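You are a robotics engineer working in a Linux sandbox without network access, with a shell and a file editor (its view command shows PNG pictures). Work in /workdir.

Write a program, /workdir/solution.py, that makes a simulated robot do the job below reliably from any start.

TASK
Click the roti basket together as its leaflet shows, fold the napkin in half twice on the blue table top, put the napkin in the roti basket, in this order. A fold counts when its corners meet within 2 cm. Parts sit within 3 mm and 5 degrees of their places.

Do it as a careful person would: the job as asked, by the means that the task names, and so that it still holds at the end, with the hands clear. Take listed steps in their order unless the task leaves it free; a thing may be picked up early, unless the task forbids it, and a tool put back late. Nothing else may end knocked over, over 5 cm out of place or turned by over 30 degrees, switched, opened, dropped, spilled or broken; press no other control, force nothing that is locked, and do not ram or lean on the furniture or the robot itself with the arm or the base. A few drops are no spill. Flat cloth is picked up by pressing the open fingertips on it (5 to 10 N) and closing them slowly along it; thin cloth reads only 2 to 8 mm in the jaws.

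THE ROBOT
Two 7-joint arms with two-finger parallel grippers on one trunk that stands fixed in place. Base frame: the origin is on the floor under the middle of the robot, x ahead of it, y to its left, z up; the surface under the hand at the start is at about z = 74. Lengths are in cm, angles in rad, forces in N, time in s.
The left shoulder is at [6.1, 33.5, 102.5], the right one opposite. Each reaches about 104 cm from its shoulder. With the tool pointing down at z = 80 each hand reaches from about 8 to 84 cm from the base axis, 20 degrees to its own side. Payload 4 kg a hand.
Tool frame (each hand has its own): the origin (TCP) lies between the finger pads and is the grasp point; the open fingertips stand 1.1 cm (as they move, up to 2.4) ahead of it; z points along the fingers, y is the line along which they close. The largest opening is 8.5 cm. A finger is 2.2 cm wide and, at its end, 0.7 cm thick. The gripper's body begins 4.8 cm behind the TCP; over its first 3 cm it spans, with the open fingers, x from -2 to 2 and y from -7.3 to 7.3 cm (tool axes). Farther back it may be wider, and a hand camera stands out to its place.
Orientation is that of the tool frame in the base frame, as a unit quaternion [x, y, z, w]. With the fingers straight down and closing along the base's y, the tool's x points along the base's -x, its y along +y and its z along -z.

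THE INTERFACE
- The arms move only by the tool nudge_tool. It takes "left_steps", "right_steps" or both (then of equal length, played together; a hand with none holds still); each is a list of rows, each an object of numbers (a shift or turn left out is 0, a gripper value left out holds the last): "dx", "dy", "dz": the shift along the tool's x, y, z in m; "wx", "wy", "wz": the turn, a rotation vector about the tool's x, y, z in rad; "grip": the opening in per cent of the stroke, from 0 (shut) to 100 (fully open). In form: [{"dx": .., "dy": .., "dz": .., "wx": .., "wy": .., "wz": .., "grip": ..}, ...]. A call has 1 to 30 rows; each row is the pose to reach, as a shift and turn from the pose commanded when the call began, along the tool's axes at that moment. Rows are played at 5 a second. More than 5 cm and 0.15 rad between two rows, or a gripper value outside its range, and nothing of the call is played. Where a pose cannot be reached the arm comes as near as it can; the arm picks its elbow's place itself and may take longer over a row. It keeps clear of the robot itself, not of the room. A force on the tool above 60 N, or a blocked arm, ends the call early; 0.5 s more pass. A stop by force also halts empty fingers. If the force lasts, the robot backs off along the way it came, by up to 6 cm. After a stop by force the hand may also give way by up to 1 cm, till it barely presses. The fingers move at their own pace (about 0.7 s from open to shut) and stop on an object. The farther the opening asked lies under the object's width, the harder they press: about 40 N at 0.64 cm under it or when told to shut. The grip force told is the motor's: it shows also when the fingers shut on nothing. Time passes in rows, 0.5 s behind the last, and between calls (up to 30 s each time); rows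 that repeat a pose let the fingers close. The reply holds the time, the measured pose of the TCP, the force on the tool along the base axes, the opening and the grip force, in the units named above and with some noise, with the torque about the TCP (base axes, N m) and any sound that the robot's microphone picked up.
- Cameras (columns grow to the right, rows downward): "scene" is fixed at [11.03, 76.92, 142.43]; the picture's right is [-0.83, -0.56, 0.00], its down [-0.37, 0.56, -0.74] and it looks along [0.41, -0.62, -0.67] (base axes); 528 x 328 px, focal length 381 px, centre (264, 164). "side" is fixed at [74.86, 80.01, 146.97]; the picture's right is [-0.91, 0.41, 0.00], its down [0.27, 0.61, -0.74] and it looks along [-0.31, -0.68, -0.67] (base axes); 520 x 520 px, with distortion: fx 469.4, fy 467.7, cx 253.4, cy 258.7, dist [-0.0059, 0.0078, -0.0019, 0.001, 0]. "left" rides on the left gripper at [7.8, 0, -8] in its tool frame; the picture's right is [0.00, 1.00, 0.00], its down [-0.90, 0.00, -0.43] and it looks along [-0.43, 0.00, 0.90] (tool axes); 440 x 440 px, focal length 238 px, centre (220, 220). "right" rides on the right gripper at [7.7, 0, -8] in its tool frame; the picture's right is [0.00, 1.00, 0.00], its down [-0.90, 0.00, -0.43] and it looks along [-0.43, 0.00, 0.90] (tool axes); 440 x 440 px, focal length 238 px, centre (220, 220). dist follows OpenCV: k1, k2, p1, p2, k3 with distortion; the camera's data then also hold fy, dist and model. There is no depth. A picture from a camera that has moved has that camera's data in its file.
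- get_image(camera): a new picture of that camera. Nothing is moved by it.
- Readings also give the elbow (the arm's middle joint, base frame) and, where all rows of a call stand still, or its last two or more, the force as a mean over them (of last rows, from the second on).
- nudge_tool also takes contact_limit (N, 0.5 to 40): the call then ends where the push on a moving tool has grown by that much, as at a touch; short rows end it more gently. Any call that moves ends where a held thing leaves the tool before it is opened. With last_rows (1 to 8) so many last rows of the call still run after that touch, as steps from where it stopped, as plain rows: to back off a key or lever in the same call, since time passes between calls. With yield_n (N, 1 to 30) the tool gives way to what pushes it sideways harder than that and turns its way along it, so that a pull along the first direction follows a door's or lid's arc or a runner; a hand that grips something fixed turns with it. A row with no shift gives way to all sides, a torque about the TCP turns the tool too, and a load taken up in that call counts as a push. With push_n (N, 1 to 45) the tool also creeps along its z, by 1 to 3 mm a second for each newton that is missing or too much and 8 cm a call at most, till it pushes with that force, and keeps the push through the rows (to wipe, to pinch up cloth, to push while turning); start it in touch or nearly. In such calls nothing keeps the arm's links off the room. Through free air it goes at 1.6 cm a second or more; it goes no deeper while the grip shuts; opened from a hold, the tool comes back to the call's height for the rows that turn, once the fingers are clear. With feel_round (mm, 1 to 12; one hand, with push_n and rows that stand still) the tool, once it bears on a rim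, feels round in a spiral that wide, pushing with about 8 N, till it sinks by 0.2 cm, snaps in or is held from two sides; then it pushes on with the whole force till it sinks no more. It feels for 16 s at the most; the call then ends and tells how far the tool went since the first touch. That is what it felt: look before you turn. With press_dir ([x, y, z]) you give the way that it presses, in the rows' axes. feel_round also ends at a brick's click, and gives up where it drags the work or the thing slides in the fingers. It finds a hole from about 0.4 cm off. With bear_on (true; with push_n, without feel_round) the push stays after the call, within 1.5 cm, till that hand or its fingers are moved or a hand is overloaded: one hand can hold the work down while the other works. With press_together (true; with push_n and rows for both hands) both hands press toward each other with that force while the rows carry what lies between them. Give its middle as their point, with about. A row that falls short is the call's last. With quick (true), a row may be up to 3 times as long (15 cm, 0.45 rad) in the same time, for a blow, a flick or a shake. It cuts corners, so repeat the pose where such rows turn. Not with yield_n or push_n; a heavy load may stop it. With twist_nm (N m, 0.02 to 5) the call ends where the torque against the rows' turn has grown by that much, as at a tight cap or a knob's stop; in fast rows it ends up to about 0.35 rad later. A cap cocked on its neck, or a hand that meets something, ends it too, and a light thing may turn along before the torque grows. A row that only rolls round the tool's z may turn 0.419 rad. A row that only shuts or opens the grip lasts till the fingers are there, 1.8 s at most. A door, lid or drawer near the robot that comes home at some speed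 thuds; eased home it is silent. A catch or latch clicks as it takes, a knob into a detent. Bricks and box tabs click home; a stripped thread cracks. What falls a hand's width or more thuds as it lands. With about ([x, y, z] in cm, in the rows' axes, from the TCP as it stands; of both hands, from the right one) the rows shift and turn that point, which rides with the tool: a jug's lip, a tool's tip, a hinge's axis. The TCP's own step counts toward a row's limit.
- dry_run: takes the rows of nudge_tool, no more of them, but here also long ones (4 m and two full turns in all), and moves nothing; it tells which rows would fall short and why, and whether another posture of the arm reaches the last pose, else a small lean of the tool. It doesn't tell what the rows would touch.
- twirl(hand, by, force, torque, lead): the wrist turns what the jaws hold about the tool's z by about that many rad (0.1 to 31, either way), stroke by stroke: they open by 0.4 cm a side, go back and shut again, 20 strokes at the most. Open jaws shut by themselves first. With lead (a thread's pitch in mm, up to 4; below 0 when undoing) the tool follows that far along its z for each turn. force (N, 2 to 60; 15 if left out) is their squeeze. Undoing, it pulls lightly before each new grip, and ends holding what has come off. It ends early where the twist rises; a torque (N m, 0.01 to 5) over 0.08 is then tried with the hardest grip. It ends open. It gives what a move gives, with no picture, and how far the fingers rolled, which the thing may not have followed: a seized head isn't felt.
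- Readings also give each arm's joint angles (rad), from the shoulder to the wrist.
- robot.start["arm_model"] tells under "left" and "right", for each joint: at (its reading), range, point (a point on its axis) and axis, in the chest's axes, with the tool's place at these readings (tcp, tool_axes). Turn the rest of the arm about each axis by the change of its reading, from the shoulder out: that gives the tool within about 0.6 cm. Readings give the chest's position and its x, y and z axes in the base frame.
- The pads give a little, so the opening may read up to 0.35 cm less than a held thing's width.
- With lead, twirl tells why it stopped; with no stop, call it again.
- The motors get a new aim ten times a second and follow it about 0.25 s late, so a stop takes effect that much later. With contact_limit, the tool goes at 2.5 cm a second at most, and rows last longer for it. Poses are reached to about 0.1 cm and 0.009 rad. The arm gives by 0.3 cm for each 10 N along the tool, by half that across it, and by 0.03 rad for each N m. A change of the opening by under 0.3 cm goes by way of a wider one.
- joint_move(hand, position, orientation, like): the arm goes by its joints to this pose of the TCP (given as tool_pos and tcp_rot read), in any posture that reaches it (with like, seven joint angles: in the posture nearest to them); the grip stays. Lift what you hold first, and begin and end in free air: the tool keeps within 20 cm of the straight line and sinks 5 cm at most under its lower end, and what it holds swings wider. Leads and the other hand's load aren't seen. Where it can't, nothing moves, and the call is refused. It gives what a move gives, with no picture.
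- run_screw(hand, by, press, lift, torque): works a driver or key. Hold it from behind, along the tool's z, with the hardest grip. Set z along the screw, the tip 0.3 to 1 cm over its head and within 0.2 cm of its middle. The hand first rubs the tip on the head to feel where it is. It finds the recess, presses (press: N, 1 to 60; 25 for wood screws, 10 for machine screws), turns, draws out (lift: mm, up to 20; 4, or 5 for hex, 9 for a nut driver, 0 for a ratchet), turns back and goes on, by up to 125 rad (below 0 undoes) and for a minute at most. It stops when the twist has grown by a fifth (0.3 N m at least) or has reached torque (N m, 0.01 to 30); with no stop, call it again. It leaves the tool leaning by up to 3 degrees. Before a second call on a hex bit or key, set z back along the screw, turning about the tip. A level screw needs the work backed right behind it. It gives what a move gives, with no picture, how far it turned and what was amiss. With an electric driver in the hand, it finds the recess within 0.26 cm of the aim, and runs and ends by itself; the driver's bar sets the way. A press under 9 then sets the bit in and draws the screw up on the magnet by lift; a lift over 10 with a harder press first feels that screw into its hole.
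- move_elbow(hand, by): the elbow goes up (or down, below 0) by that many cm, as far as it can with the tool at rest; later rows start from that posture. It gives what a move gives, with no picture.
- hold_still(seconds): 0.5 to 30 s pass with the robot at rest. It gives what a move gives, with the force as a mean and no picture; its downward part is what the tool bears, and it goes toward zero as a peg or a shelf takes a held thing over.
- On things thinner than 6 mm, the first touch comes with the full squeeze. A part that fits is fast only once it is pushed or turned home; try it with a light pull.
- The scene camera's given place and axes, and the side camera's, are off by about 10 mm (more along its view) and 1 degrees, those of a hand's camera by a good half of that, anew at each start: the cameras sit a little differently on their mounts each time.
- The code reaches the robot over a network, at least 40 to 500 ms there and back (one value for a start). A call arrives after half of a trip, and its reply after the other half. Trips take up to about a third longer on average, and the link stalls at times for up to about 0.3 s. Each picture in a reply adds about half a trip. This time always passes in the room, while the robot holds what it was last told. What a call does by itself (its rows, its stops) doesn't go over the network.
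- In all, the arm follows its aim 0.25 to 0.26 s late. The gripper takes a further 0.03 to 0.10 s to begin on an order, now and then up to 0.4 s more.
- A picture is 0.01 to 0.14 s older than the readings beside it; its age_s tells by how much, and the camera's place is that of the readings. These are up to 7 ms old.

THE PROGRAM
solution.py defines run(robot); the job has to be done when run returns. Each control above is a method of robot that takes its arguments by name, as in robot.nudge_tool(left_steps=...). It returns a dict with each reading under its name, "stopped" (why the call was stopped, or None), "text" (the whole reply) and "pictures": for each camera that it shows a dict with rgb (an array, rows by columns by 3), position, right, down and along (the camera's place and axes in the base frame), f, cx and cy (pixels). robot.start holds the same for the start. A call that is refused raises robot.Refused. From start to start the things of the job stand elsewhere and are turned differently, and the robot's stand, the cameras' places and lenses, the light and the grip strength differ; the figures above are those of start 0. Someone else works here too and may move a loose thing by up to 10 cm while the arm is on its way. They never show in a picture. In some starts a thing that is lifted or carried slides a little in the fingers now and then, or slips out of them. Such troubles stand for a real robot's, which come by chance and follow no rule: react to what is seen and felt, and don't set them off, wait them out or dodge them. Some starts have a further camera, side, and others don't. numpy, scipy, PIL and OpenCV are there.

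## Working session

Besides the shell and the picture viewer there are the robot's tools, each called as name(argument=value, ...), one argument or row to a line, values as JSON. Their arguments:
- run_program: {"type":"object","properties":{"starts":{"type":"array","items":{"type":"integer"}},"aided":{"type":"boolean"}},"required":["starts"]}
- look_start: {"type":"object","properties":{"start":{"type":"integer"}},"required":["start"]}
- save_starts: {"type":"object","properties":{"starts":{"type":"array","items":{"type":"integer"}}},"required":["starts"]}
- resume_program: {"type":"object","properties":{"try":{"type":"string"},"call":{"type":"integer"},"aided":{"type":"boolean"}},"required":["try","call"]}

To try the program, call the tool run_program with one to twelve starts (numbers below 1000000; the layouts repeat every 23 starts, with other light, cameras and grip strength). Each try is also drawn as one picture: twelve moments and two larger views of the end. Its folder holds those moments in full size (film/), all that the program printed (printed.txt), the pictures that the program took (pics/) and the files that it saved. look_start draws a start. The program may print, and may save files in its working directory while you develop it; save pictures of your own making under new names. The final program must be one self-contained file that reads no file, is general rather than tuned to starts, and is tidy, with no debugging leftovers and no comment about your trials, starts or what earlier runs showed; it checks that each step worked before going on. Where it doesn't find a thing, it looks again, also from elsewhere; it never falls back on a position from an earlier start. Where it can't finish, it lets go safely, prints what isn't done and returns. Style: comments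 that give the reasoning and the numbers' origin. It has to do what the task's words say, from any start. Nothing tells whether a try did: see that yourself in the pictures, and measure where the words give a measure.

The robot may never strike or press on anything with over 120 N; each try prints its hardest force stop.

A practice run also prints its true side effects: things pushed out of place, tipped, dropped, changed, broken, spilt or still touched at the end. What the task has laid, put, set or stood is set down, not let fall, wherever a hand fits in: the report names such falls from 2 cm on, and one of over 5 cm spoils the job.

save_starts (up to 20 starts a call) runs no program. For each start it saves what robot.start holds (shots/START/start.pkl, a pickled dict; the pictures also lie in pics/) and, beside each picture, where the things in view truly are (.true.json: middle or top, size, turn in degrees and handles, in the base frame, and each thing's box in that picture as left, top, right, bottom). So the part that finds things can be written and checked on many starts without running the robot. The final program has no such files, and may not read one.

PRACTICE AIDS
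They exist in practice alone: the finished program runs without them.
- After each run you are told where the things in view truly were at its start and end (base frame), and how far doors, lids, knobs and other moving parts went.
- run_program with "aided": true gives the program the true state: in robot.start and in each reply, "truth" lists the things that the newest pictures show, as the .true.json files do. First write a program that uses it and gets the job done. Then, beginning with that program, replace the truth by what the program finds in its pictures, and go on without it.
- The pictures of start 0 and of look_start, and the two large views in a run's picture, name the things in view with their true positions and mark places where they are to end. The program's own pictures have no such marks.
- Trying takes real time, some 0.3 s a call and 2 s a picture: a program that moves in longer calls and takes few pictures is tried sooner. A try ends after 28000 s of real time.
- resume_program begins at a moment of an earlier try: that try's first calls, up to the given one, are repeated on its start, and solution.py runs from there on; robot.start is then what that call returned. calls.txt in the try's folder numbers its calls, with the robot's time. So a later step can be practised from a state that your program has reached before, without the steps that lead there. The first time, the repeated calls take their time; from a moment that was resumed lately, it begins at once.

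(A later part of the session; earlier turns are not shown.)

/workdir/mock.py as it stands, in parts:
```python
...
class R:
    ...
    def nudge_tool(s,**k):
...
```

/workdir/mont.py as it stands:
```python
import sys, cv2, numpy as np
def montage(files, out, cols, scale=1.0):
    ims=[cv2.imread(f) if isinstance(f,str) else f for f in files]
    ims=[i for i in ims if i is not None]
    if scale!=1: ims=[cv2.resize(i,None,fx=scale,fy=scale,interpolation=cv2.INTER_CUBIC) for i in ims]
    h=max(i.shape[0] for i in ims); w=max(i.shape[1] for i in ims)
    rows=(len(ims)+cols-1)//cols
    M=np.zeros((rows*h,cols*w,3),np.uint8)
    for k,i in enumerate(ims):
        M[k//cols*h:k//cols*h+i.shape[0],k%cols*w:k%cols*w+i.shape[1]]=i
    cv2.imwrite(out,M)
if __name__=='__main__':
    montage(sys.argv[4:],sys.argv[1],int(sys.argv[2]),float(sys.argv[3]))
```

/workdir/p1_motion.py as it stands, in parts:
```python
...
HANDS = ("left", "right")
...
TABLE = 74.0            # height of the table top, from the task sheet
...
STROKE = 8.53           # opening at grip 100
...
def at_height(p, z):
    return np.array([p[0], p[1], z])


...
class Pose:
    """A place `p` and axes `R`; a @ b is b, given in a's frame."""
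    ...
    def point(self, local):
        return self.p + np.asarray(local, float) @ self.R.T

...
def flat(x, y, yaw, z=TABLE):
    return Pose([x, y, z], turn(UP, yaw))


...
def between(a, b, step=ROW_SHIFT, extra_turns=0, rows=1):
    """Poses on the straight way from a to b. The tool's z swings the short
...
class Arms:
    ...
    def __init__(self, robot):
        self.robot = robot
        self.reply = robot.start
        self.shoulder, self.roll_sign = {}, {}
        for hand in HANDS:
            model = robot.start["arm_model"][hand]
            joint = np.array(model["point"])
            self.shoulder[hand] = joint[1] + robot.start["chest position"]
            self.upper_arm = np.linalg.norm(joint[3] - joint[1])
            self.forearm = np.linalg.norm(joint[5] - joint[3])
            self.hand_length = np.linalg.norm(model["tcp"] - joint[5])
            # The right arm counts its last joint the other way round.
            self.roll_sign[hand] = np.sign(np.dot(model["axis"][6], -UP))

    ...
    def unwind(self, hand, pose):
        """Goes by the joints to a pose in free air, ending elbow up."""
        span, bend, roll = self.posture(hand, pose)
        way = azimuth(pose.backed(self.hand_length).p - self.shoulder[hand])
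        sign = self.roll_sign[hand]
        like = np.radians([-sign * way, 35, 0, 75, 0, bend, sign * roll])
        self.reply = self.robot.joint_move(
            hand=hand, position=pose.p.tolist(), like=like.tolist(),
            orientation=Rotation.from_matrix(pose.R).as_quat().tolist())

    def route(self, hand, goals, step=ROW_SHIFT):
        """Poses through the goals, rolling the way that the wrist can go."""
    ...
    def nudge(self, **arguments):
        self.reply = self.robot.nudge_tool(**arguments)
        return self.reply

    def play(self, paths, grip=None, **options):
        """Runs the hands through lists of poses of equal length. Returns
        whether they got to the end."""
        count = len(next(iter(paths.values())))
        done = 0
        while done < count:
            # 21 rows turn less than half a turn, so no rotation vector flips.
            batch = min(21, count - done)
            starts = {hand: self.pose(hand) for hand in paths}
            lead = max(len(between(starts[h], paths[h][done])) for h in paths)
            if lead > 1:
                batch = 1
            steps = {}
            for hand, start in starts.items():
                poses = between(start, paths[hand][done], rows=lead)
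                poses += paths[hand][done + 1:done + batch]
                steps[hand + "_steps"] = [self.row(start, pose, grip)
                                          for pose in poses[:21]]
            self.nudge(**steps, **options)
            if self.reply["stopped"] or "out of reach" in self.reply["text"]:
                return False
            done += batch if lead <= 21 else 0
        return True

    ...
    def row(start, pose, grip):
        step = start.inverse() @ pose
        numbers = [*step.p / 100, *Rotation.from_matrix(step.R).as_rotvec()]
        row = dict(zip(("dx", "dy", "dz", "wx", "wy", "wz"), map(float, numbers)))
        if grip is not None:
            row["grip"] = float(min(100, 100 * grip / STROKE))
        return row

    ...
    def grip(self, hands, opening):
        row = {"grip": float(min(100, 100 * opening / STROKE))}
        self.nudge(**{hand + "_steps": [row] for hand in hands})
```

```bash
cd /workdir
python - <<'E'
s=open('p1_motion.py').read()
s=s.replace("""        self.shoulder, self.roll_sign = {}, {}
""","""        self.aim = {hand: self.pose(hand) for hand in HANDS}
        self.shoulder, self.roll_sign = {}, {}
""")
s=s.replace("""            orientation=Rotation.from_matrix(pose.R).as_quat().tolist())
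""","""            orientation=Rotation.from_matrix(pose.R).as_quat().tolist())
        self.aim[hand] = self.pose(hand)
""")
s=s.replace("""        self.reply = self.robot.nudge_tool(**arguments)
        return self.reply
""","""        self.reply = self.robot.nudge_tool(**arguments)
        self.aim = {hand: self.pose(hand) for hand in HANDS}
""")
s=s.replace("""            starts = {hand: self.pose(hand) for hand in paths}
""","""            starts = {hand: self.aim[hand] for hand in paths}
""")
s=s.replace("""            steps = {}
            for hand, start in starts.items():
                poses = between(start, paths[hand][done], rows=lead)
                poses += paths[hand][done + 1:done + batch]
                steps[hand + "_steps"] = [self.row(start, pose, grip)
                                          for pose in poses[:21]]
            self.nudge(**steps, **options)
            if self.reply["stopped"] or "out of reach" in self.reply["text"]:
                return False
""","""            steps, ends = {}, {}
            for hand, start in starts.items():
                poses = between(start, paths[hand][done], rows=lead)
                poses = (poses + paths[hand][done + 1:done + batch])[:21]
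                steps[hand + "_steps"] = [self.row(start, pose, grip)
                                          for pose in poses]
                ends[hand] = poses[-1]
            self.nudge(**steps, **options)
            if self.reply["stopped"] or "out of reach" in self.reply["text"]:
                return False
            # Rows count from the commanded pose, which each move misses anew
            # by about 0.05 cm. So the readings correct it only by a quarter.
            for hand, end in ends.items():
                told = self.pose(hand)
                if np.linalg.norm(told.p - end.p) < 0.25 and "push_n" not in options:
                    self.aim[hand] = between(end, told, rows=4)[0]
""")
s=s.replace("""        row = {"grip": float(min(100, 100 * opening / STROKE))}
        self.nudge(**{hand + "_steps": [row] for hand in hands})
""","""        row = {"grip": float(min(100, 100 * opening / STROKE))}
        aim = self.aim
        self.nudge(**{hand + "_steps": [row] for hand in hands})
        if not self.reply["stopped"]:
            self.aim = aim
""")
open('p1_motion.py','w').write(s)
E
cat > p2_vision.py <<'E'


# ------------------------------------------------------------------ pictures

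class View:
    """A hand camera's picture, with the camera's place set right by `mount`."""

    def __init__(self, picture, mount):
        self.rgb = picture["rgb"]
        self.focal = picture["f"]
        # The told centre counts from the picture's corner, OpenCV from the
        # middle of the first pixel.
        self.centre = np.array([picture["cx"], picture["cy"]]) - 0.5
        axes = np.column_stack([picture[k] for k in ("right", "down", "along")])
        self.told = Pose(picture["position"], Rotation.from_matrix(axes).as_matrix())
        self.camera = self.told @ mount

    def project(self, points):
        local = self.camera.local(points)
        depth = np.maximum(local[..., 2:], 1e-3)
        return local[..., :2] / depth * self.focal + self.centre

    def cast(self, pixels, z):
        """Where the rays through the pixels meet the level z."""
        slope = (pixels - self.centre) / self.focal
        rays = np.insert(slope, 2, 1.0, axis=-1) @ self.camera.R.T
        return self.camera.p + rays * ((z - self.camera.p[2]) / rays[..., 2:])

    def sample(self, image, points):
        return read(image, self.project(points))


def read(image, pixels):
    """The image's values at a table of pixels; 0 outside of it."""
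    pixels = np.clip(pixels, -9, 9999).astype(np.float32)
    return cv2.remap(image, pixels[..., 0], pixels[..., 1], cv2.INTER_LINEAR)


def lattice(middle, half, cell):
    """Points of a level square about `middle`; rows run along x."""
    steps = np.arange(-round(half / cell), round(half / cell) + 1) * cell
    return middle + np.stack(np.broadcast_arrays(steps[:, None], steps, 0.0), -1)


def small_pose(numbers):
    return Pose(numbers[:3], Rotation.from_rotvec(numbers[3:]).as_matrix())


def peak_offset(before, peak, after):
    return 0.5 * (before - after) / np.minimum(before - 2 * peak + after, -1e-9)
E
cat > cal.py <<'E'
CLOTH = TABLE + 0.1
def match_checks(views, middle, slack):
    """Pairs of pixels that show the same spot of the napkin in two views."""
    cell, half = 0.1, 14
    points = lattice(at_height(middle, CLOTH), 15, cell)
    maps, usable = [], []
    for view in views:
        seen = view.sample(view.rgb, points).astype(np.float32)
        checks = np.log(seen[..., 2] + 10)
        maps.append(cv2.GaussianBlur(checks, (0, 0), 1) - cv2.GaussianBlur(checks, (0, 0), 6))
        cloth = (seen[..., 0] > seen[..., 2]) & (seen[..., 0] > 0.5 * np.percentile(seen[..., 0], 95))
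        usable.append(cv2.erode(cloth.astype(np.uint8), np.ones((2 * half + 13,) * 2), borderValue=0))
    pairs = []
    for i, j in itertools.combinations(range(len(views)), 2):
        rim = half + slack
        spots = np.arange(rim, len(points) - rim, 20)
        for a, b in itertools.product(spots, spots):
            if not (usable[i][a, b] and usable[j][a, b]):
                continue
            patch = maps[i][a - half:a + half + 1, b - half:b + half + 1]
            fit = cv2.matchTemplate(maps[j][a - rim:a + rim + 1, b - rim:b + rim + 1], patch, cv2.TM_CCOEFF_NORMED)
            u, w = np.unravel_index(fit.argmax(), fit.shape)
            if fit[u, w] < 0.8 or min(u, w) == 0 or max(u, w) == 2 * slack:
                continue
            shift = [u - slack + peak_offset(*fit[u - 1:u + 2, w]), w - slack + peak_offset(*fit[u, w - 1:w + 2]), 0]
            pairs.append((i, j, *views[i].project(points[a, b]), *views[j].project(points[a, b] + cell * np.array(shift))))
    return np.array(pairs).reshape(-1, 6)
def fit_mount(views, middle, freez=False):
    numbers = np.zeros(7)
    def misses(numbers):
        ends = np.zeros((2, len(pairs), 3))
        for k, view in enumerate(views):
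            view.camera = view.told @ small_pose(numbers[:6])
            for end in (0, 1):
                own = pairs[:, end] == k
                ends[end, own] = view.cast(pairs[own, 2 + 2 * end:4 + 2 * end], CLOTH+numbers[6]*freez)
        return np.r_[(ends[0] - ends[1])[:, :2].ravel(), numbers / [1, 1, 1, .02, .02, .02, 1]*0.03]
    for slack in (14, 6, 3):
        pairs = match_checks(views, middle, slack)
        numbers = least_squares(misses, numbers, loss="cauchy", f_scale=0.3 if slack>10 else 0.03, x_scale=[1, 1, 1, .03, .03, .03,1]).x
        e = misses(numbers)[:-7]
    return numbers, len(pairs), np.median(abs(e))
E
cat > vt.py <<'E'
import itertools,glob,pickle,sys,time,os
for f in('p1_motion.py','p2_vision.py'): exec(open(f).read())
np.set_printoptions(precision=2,suppress=True,linewidth=200)
from mont import montage
ID=Pose(np.zeros(3),np.eye(3))
def load(f): return pickle.load(open(f,'rb'))
S34=(1,2,3,7,9,10,11,13,18,19,20,22)
def tpose(t):
    n=t['name']; x,y,z=t['centre']
    dy,dz={'steam grid':(90,-0.05),'rim trim':(0,0.65),'basket handle':(90,2.25),'roti basket':(0,-2.25)}[n]
    return flat(x,y,t['yaw']+dy,z+dz)
def tru(d,name): return [t for t in d['truth'] if t['name']==name and 'centre' in t]
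E
cat > t1.py <<'E'
exec(open('vt.py').read()); exec(open('cal.py').read())
M={}
for s in S34:
    for h in 'lr':
        D=[load(f) for f in sorted(glob.glob(f'runs/034_start{s}/*_cal_{h}.pkl'))]; N=np.array(tru(D[0],'napkin')[0]['centre'])
        t=time.time(); x,n,e=fit_mount([View(d['pic'],ID) for d in D],N); t=time.time()-t; M[s,h]=x[:6]
        y,_,_=fit_mount([View(d['pic'],ID) for d in D],N,True)
        z,_,_=fit_mount([View(D[i]['pic'],ID) for i in(0,1,3,4)],N)
        print(s,h,x[:3],np.degrees(x[3:6]),n,round(e,3),round(t,1),'| free z',round(y[6],2),(y-x)[:3],np.degrees(y-x)[3:6],'| 4 views',(z-x)[:3],np.degrees(z-x)[3:6])
pickle.dump(M,open('v/mounts34.pkl','wb'))
E
python t1.py
```

```text
1 l [ 0.01  0.64 -1.03] [ 0.6  -0.19 -0.13] 925 0.012 1.4 | free z -0.09 [-0.01 -0.05  0.07] [-0.06  0.04 -0.12] | 4 views [ 0.02 -0.02 -0.01] [-0.03 -0.04  0.02]
1 r [-0.28 -0.7   0.98] [-0.41 -0.62 -0.12] 1227 0.01 1.8 | free z 0.01 [-0.    0.01 -0.01] [ 0.01  0.   -0.01] | 4 views [-0.   -0.02  0.02] [-0.03  0.01 -0.02]
2 l [ 0.21 -0.16  1.22] [-0.11 -0.39 -0.03] 1074 0.017 2.0 | free z -0.1 [-0.   -0.08  0.1 ] [-0.1   0.02 -0.17] | 4 views [ 0.03 -0.02  0.03] [-0.03 -0.06  0.17]
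2 r [-0.22  0.18 -0.35] [-0.32  0.11 -0.39] 1107 0.008 2.0 | free z 0.0 [ 0.  0. -0.] [ 0.   -0.   -0.01] | 4 views [ 0.01 -0.01 -0.03] [-0.02 -0.02  0.1 ]
3 l [ 0.42 -0.27  0.61] [ 0.2  -0.19  0.52] 1121 0.015 2.2 | free z -0.05 [-0.   -0.04  0.04] [-0.05  0.02 -0.07] | 4 views [-0.   -0.03  0.01] [-0.05 -0.    0.  ]
3 r [-0.17  0.03 -0.46] [0.64 0.89 0.47] 1123 0.008 1.9 | free z -0.0 [ 0. -0.  0.] [-0.   -0.    0.01] | 4 views [-0.02  0.01  0.04] [ 0.01  0.04 -0.02]
7 l [-0.34  0.41 -2.09] [-0.48  0.35  0.59] 1127 0.015 1.9 | free z -0.06 [-0.   -0.04  0.05] [-0.04  0.02 -0.02] | 4 views [0.03 0.   0.06] [ 0.01 -0.05  0.16]
7 r [ 0.3  -0.56  1.61] [ 0.    0.63 -0.36] 1196 0.012 1.8 | free z 0.01 [-0.    0.01 -0.01] [ 0.01  0.01 -0.02] | 4 views [ 0.05 -0.   -0.02] [-0.01 -0.09  0.32]
9 l [-0.23 -0.1   0.01] [ 0.65 -0.32  0.04] 1202 0.014 1.7 | free z -0.12 [-0.01 -0.09  0.08] [-0.11  0.05 -0.21] | 4 views [ 0.04 -0.05  0.06] [-0.09 -0.08  0.3 ]
9 r [0.7  0.15 0.12] [ 0.56  1.07 -0.4 ] 1144 0.01 1.6 | free z -0.02 [-0.   -0.02  0.02] [-0.03 -0.    0.05] | 4 views [-1.46  0.77  0.69] [ 1.61 -0.04 -1.52]
10 l [-0.3   0.15  1.1 ] [ 0.41 -0.28 -0.12] 1122 0.015 2.1 | free z -0.04 [-0.   -0.03  0.03] [-0.05  0.01 -0.08] | 4 views [ 0.05 -0.02  0.1 ] [-0.02 -0.1   0.27]
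10 r [ 0.2  -0.38 -0.85] [-0.21 -0.44  0.01] 1161 0.011 2.2 | free z -0.03 [ 0.   -0.03  0.03] [-0.04 -0.01  0.04] | 4 views [-0.   -0.01 -0.08] [-0.01  0.    0.07]
11 l [-0.03 -0.02  0.22] [-0.27 -0.05 -0.98] 1191 0.014 2.5 | free z -0.07 [-0.   -0.06  0.06] [-0.08  0.02 -0.08] | 4 views [ 0.01 -0.   -0.  ] [ 0.   -0.03  0.06]
11 r [0.43 0.24 0.26] [-0.07  0.3   0.2 ] 1131 0.01 1.6 | free z 0.02 [-0.    0.01 -0.02] [ 0.02  0.01 -0.03] | 4 views [0.   0.02 0.02] [ 0.03 -0.01  0.  ]
13 l [-0.17 -0.1  -0.13] [-0.01  0.44 -0.18] 1048 0.015 1.4 | free z -0.08 [-0.01 -0.05  0.07] [-0.06  0.03 -0.11] | 4 views [ 0.03 -0.04  0.04] [-0.07 -0.06  0.09]
13 r [ 0.55 -0.58 -0.54] [ 0.04 -0.26 -0.65] 1255 0.007 1.8 | free z -0.03 [ 0.   -0.02  0.02] [-0.03 -0.01  0.06] | 4 views [ 0.    0.01 -0.03] [ 0.02 -0.    0.06]
18 l [ 0.2   0.18 -1.08] [-0.25  0.39 -0.33] 1181 0.016 1.7 | free z -0.04 [-0.   -0.03  0.03] [-0.03  0.01  0.03] | 4 views [-0.01  0.01  0.02] [ 0.02  0.01 -0.03]
18 r [0.14 0.47 0.51] [0.01 0.07 0.19] 1114 0.012 1.3 | free z -0.01 [-0.   -0.01  0.01] [-0.02 -0.    0.03] | 4 views [-0.01 -0.01  0.06] [-0.02  0.01 -0.07]
19 l [-0.26  0.62 -0.34] [ 0.19 -0.79 -0.29] 1074 0.022 1.2 | free z -0.16 [ 0.   -0.13  0.11] [-0.18  0.03 -0.15] | 4 views [ 0.06 -0.06  0.04] [-0.08 -0.11  0.24]
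19 r [ 0.78 -0.35 -0.29] [ 0.01  0.2  -0.08] 1234 0.011 1.4 | free z 0.05 [ 0.    0.04 -0.05] [ 0.05  0.   -0.03] | 4 views [-0.02  0.    0.04] [ 0.01  0.03 -0.07]
20 l [0.2  0.51 0.01] [-0.22 -0.05  0.13] 1156 0.019 1.4 | free z -0.14 [ 0.01 -0.11  0.11] [-0.15  0.02 -0.16] | 4 views [-0.01 -0.01 -0.05] [-0.01  0.01 -0.11]
20 r [0.08 0.43 0.98] [ 0.24  0.17 -0.38] 1091 0.014 1.3 | free z 0.06 [ 0.    0.04 -0.05] [ 0.06  0.01 -0.1 ] | 4 views [-0.    0.01  0.06] [ 0.02  0.01 -0.06]
22 l [-0.16 -0.13 -0.68] [ 0.2  -0.36  0.27] 1155 0.012 1.8 | free z -0.04 [ 0.   -0.03  0.03] [-0.04  0.01 -0.03] | 4 views [0.02 0.01 0.02] [ 0.03 -0.03  0.04]
22 r [-0.2   0.23 -0.41] [-0.27 -0.68  0.41] 1142 0.011 1.4 | free z 0.01 [-0.    0.01 -0.01] [ 0.01  0.   -0.01] | 4 views [-0.01 -0.02 -0.03] [-0.03  0.02 -0.04]
```

```bash
cd /workdir && ls runs/034_start13/*.png | sed 's/.*\///' | paste -sd' '; python mont.py v/a.png 4 0.95 runs/034_start13/{13_blook_r,18_gridlook_l,19_gridpre_l,20_gridhov_l,27_gridlow_l,30_trimlook_r,31_trimpre_r,33_trimlow_r,35_trimdone_r,42_handlelook_l,43_handlepre_l,45_handlelow_l}.png
```

```text
01_survey_l.png 02_survey_r.png 03_cal_l.png 04_cal_l.png 05_cal_l.png 06_cal_l.png 07_cal_l.png 08_cal_r.png 09_cal_r.png 10_cal_r.png 11_cal_r.png 12_cal_r.png 13_blook_r.png 14_bpre_r.png 15_bheld_r.png 16_bover_r.png 17_bdone_r.png 18_gridlook_l.png 19_gridpre_l.png 20_gridhov_l.png 21_gridlow_l.png 22_gridin_l.png 23_griddone_l.png 24_gridlook_l.png 25_gridpre_l.png 26_gridhov_l.png 27_gridlow_l.png 28_gridin_l.png 29_griddone_l.png 30_trimlook_r.png 31_trimpre_r.png 32_trimhov_r.png 33_trimlow_r.png 34_trimin_r.png 35_trimdone_r.png 36_trimlook_r.png 37_trimpre_r.png 38_trimhov_r.png 39_trimlow_r.png 40_trimin_r.png 41_trimdone_r.png 42_handlelook_l.png 43_handlepre_l.png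 44_handlehov_l.png 45_handlelow_l.png 46_handlein_l.png 47_handledone_l.png 48_handlelook_l.png 49_handlepre_l.png 50_handlehov_l.png 51_handlelow_l.png 52_handlein_l.png 53_handledone_l.png 54_blook_r.png 55_bpre_r.png 56_bheld_r.png 57_bover_r.png 58_bdone_r.png film.png
```

View /workdir/v/a.png

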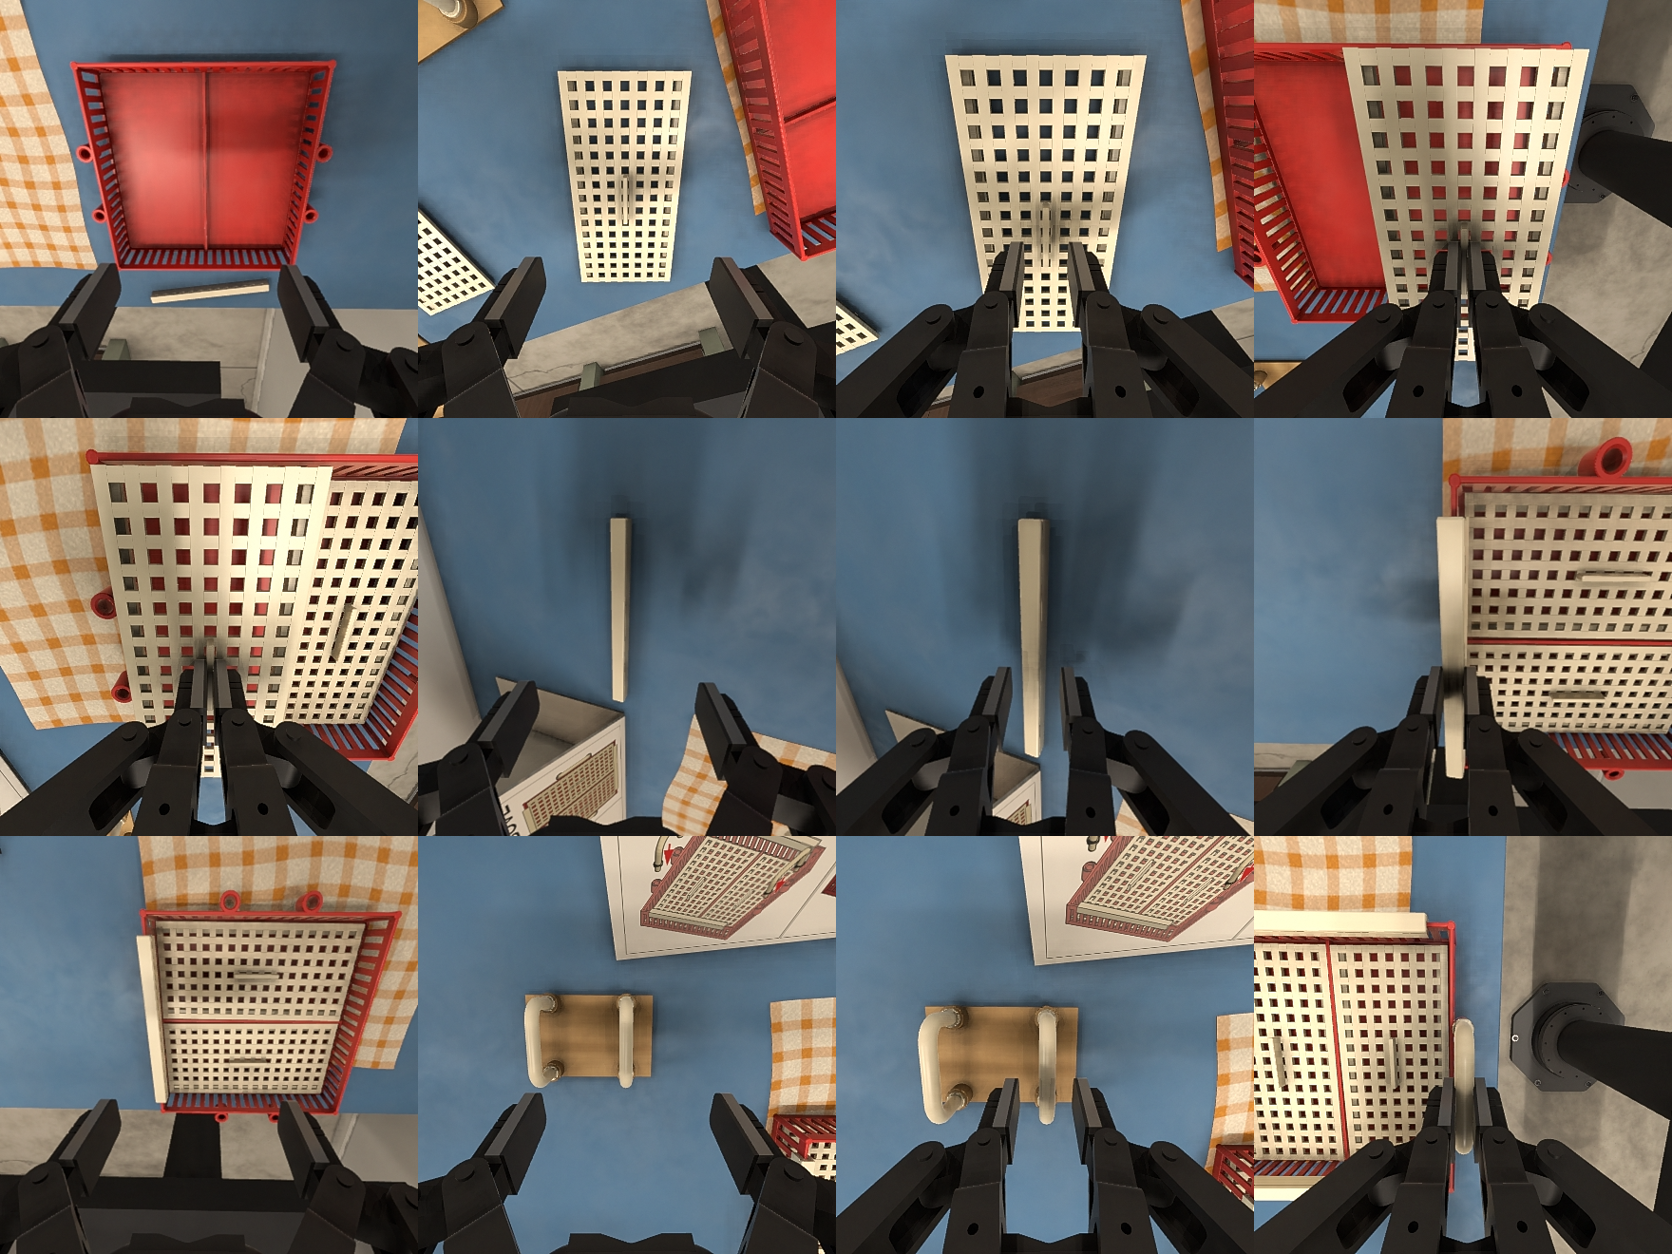

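```bash
cd /workdir && cat > t2.py <<'E'
exec(open('vt.py').read())
M=load('v/mounts34.pkl')
def V(s,n):
    f=glob.glob(f'runs/034_start{s}/{n:02d}_*.pkl')[0]; d=load(f); return View(d['pic'],small_pose(M[s,d['cam'][0]])),d
if __name__=='__main__':
    ims=[]
    for n in(45,49,50,51,52):
        v,d=V(7,n); ims.append(cv2.resize(v.rgb[120:400,130:330,::-1],None,fx=1.6,fy=1.6,interpolation=cv2.INTER_CUBIC)); print(n,d['last']['left_tool_pos'],[(t['centre'],t['tilt'],t['foot_top_z']) for t in tru(d,'basket handle')])
    def orth(s,n,name,off,half,cell):
        v,d=V(s,n); P=min((tpose(t) for t in tru(d,name)),key=lambda p:np.linalg.norm(p.p-d['last'][d['cam']+'_tool_pos']))
        X=P.point(lattice(np.array(off,float),half,cell)); uv=v.project(X).astype(np.float32)
        im=cv2.remap(v.rgb,uv[...,0],uv[...,1],cv2.INTER_CUBIC)[...,::-1].copy(); print(P.local(v.camera.p)); return im
    montage(ims,'v/a.png',5)
    montage([orth(13,13,'roti basket',[0,0,4.5],13,0.04),orth(13,19,'steam grid',[0,0,0],13,0.04),orth(13,47,'roti basket',[0,0,4.5],13,0.04),orth(13,43,'basket handle',[0,0,0],6.5,0.02)],'v/b.png',2)
E
python t2.py
```

```text
45 [38.08, -0.35, 85.38] [([68.0, 33.8, 77.2], 0, [74.5, 80.0]), ([38.1, -0.4, 81.9], 0, [79.2, 84.7])]
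49 [68.13, 33.84, 82.87] [([68.0, 33.8, 77.2], 0, [74.5, 80.0]), ([38.0, -0.6, 80.2], 0, [77.4, 82.9])]
50 [59.71, -0.58, 89.74] [([59.7, -0.7, 87.0], 0, [84.2, 89.7]), ([38.0, -0.6, 80.2], 0, [77.4, 82.9])]
51 [60.01, -0.44, 84.71] [([60.0, -0.5, 81.9], 0, [79.2, 84.7]), ([38.0, -0.6, 80.2], 0, [77.4, 82.9])]
52 [59.94, -0.58, 82.71] [([58.8, -0.7, 80.4], 32, [77.6, 83.2]), ([35.7, -0.8, 80.2], 0, [77.4, 82.9])]
[ 0.54  7.56 25.34]
[-7.85 -0.09 12.87]
[-5.09 -5.18 26.83]
[ 4.4   0.23 13.01]
```

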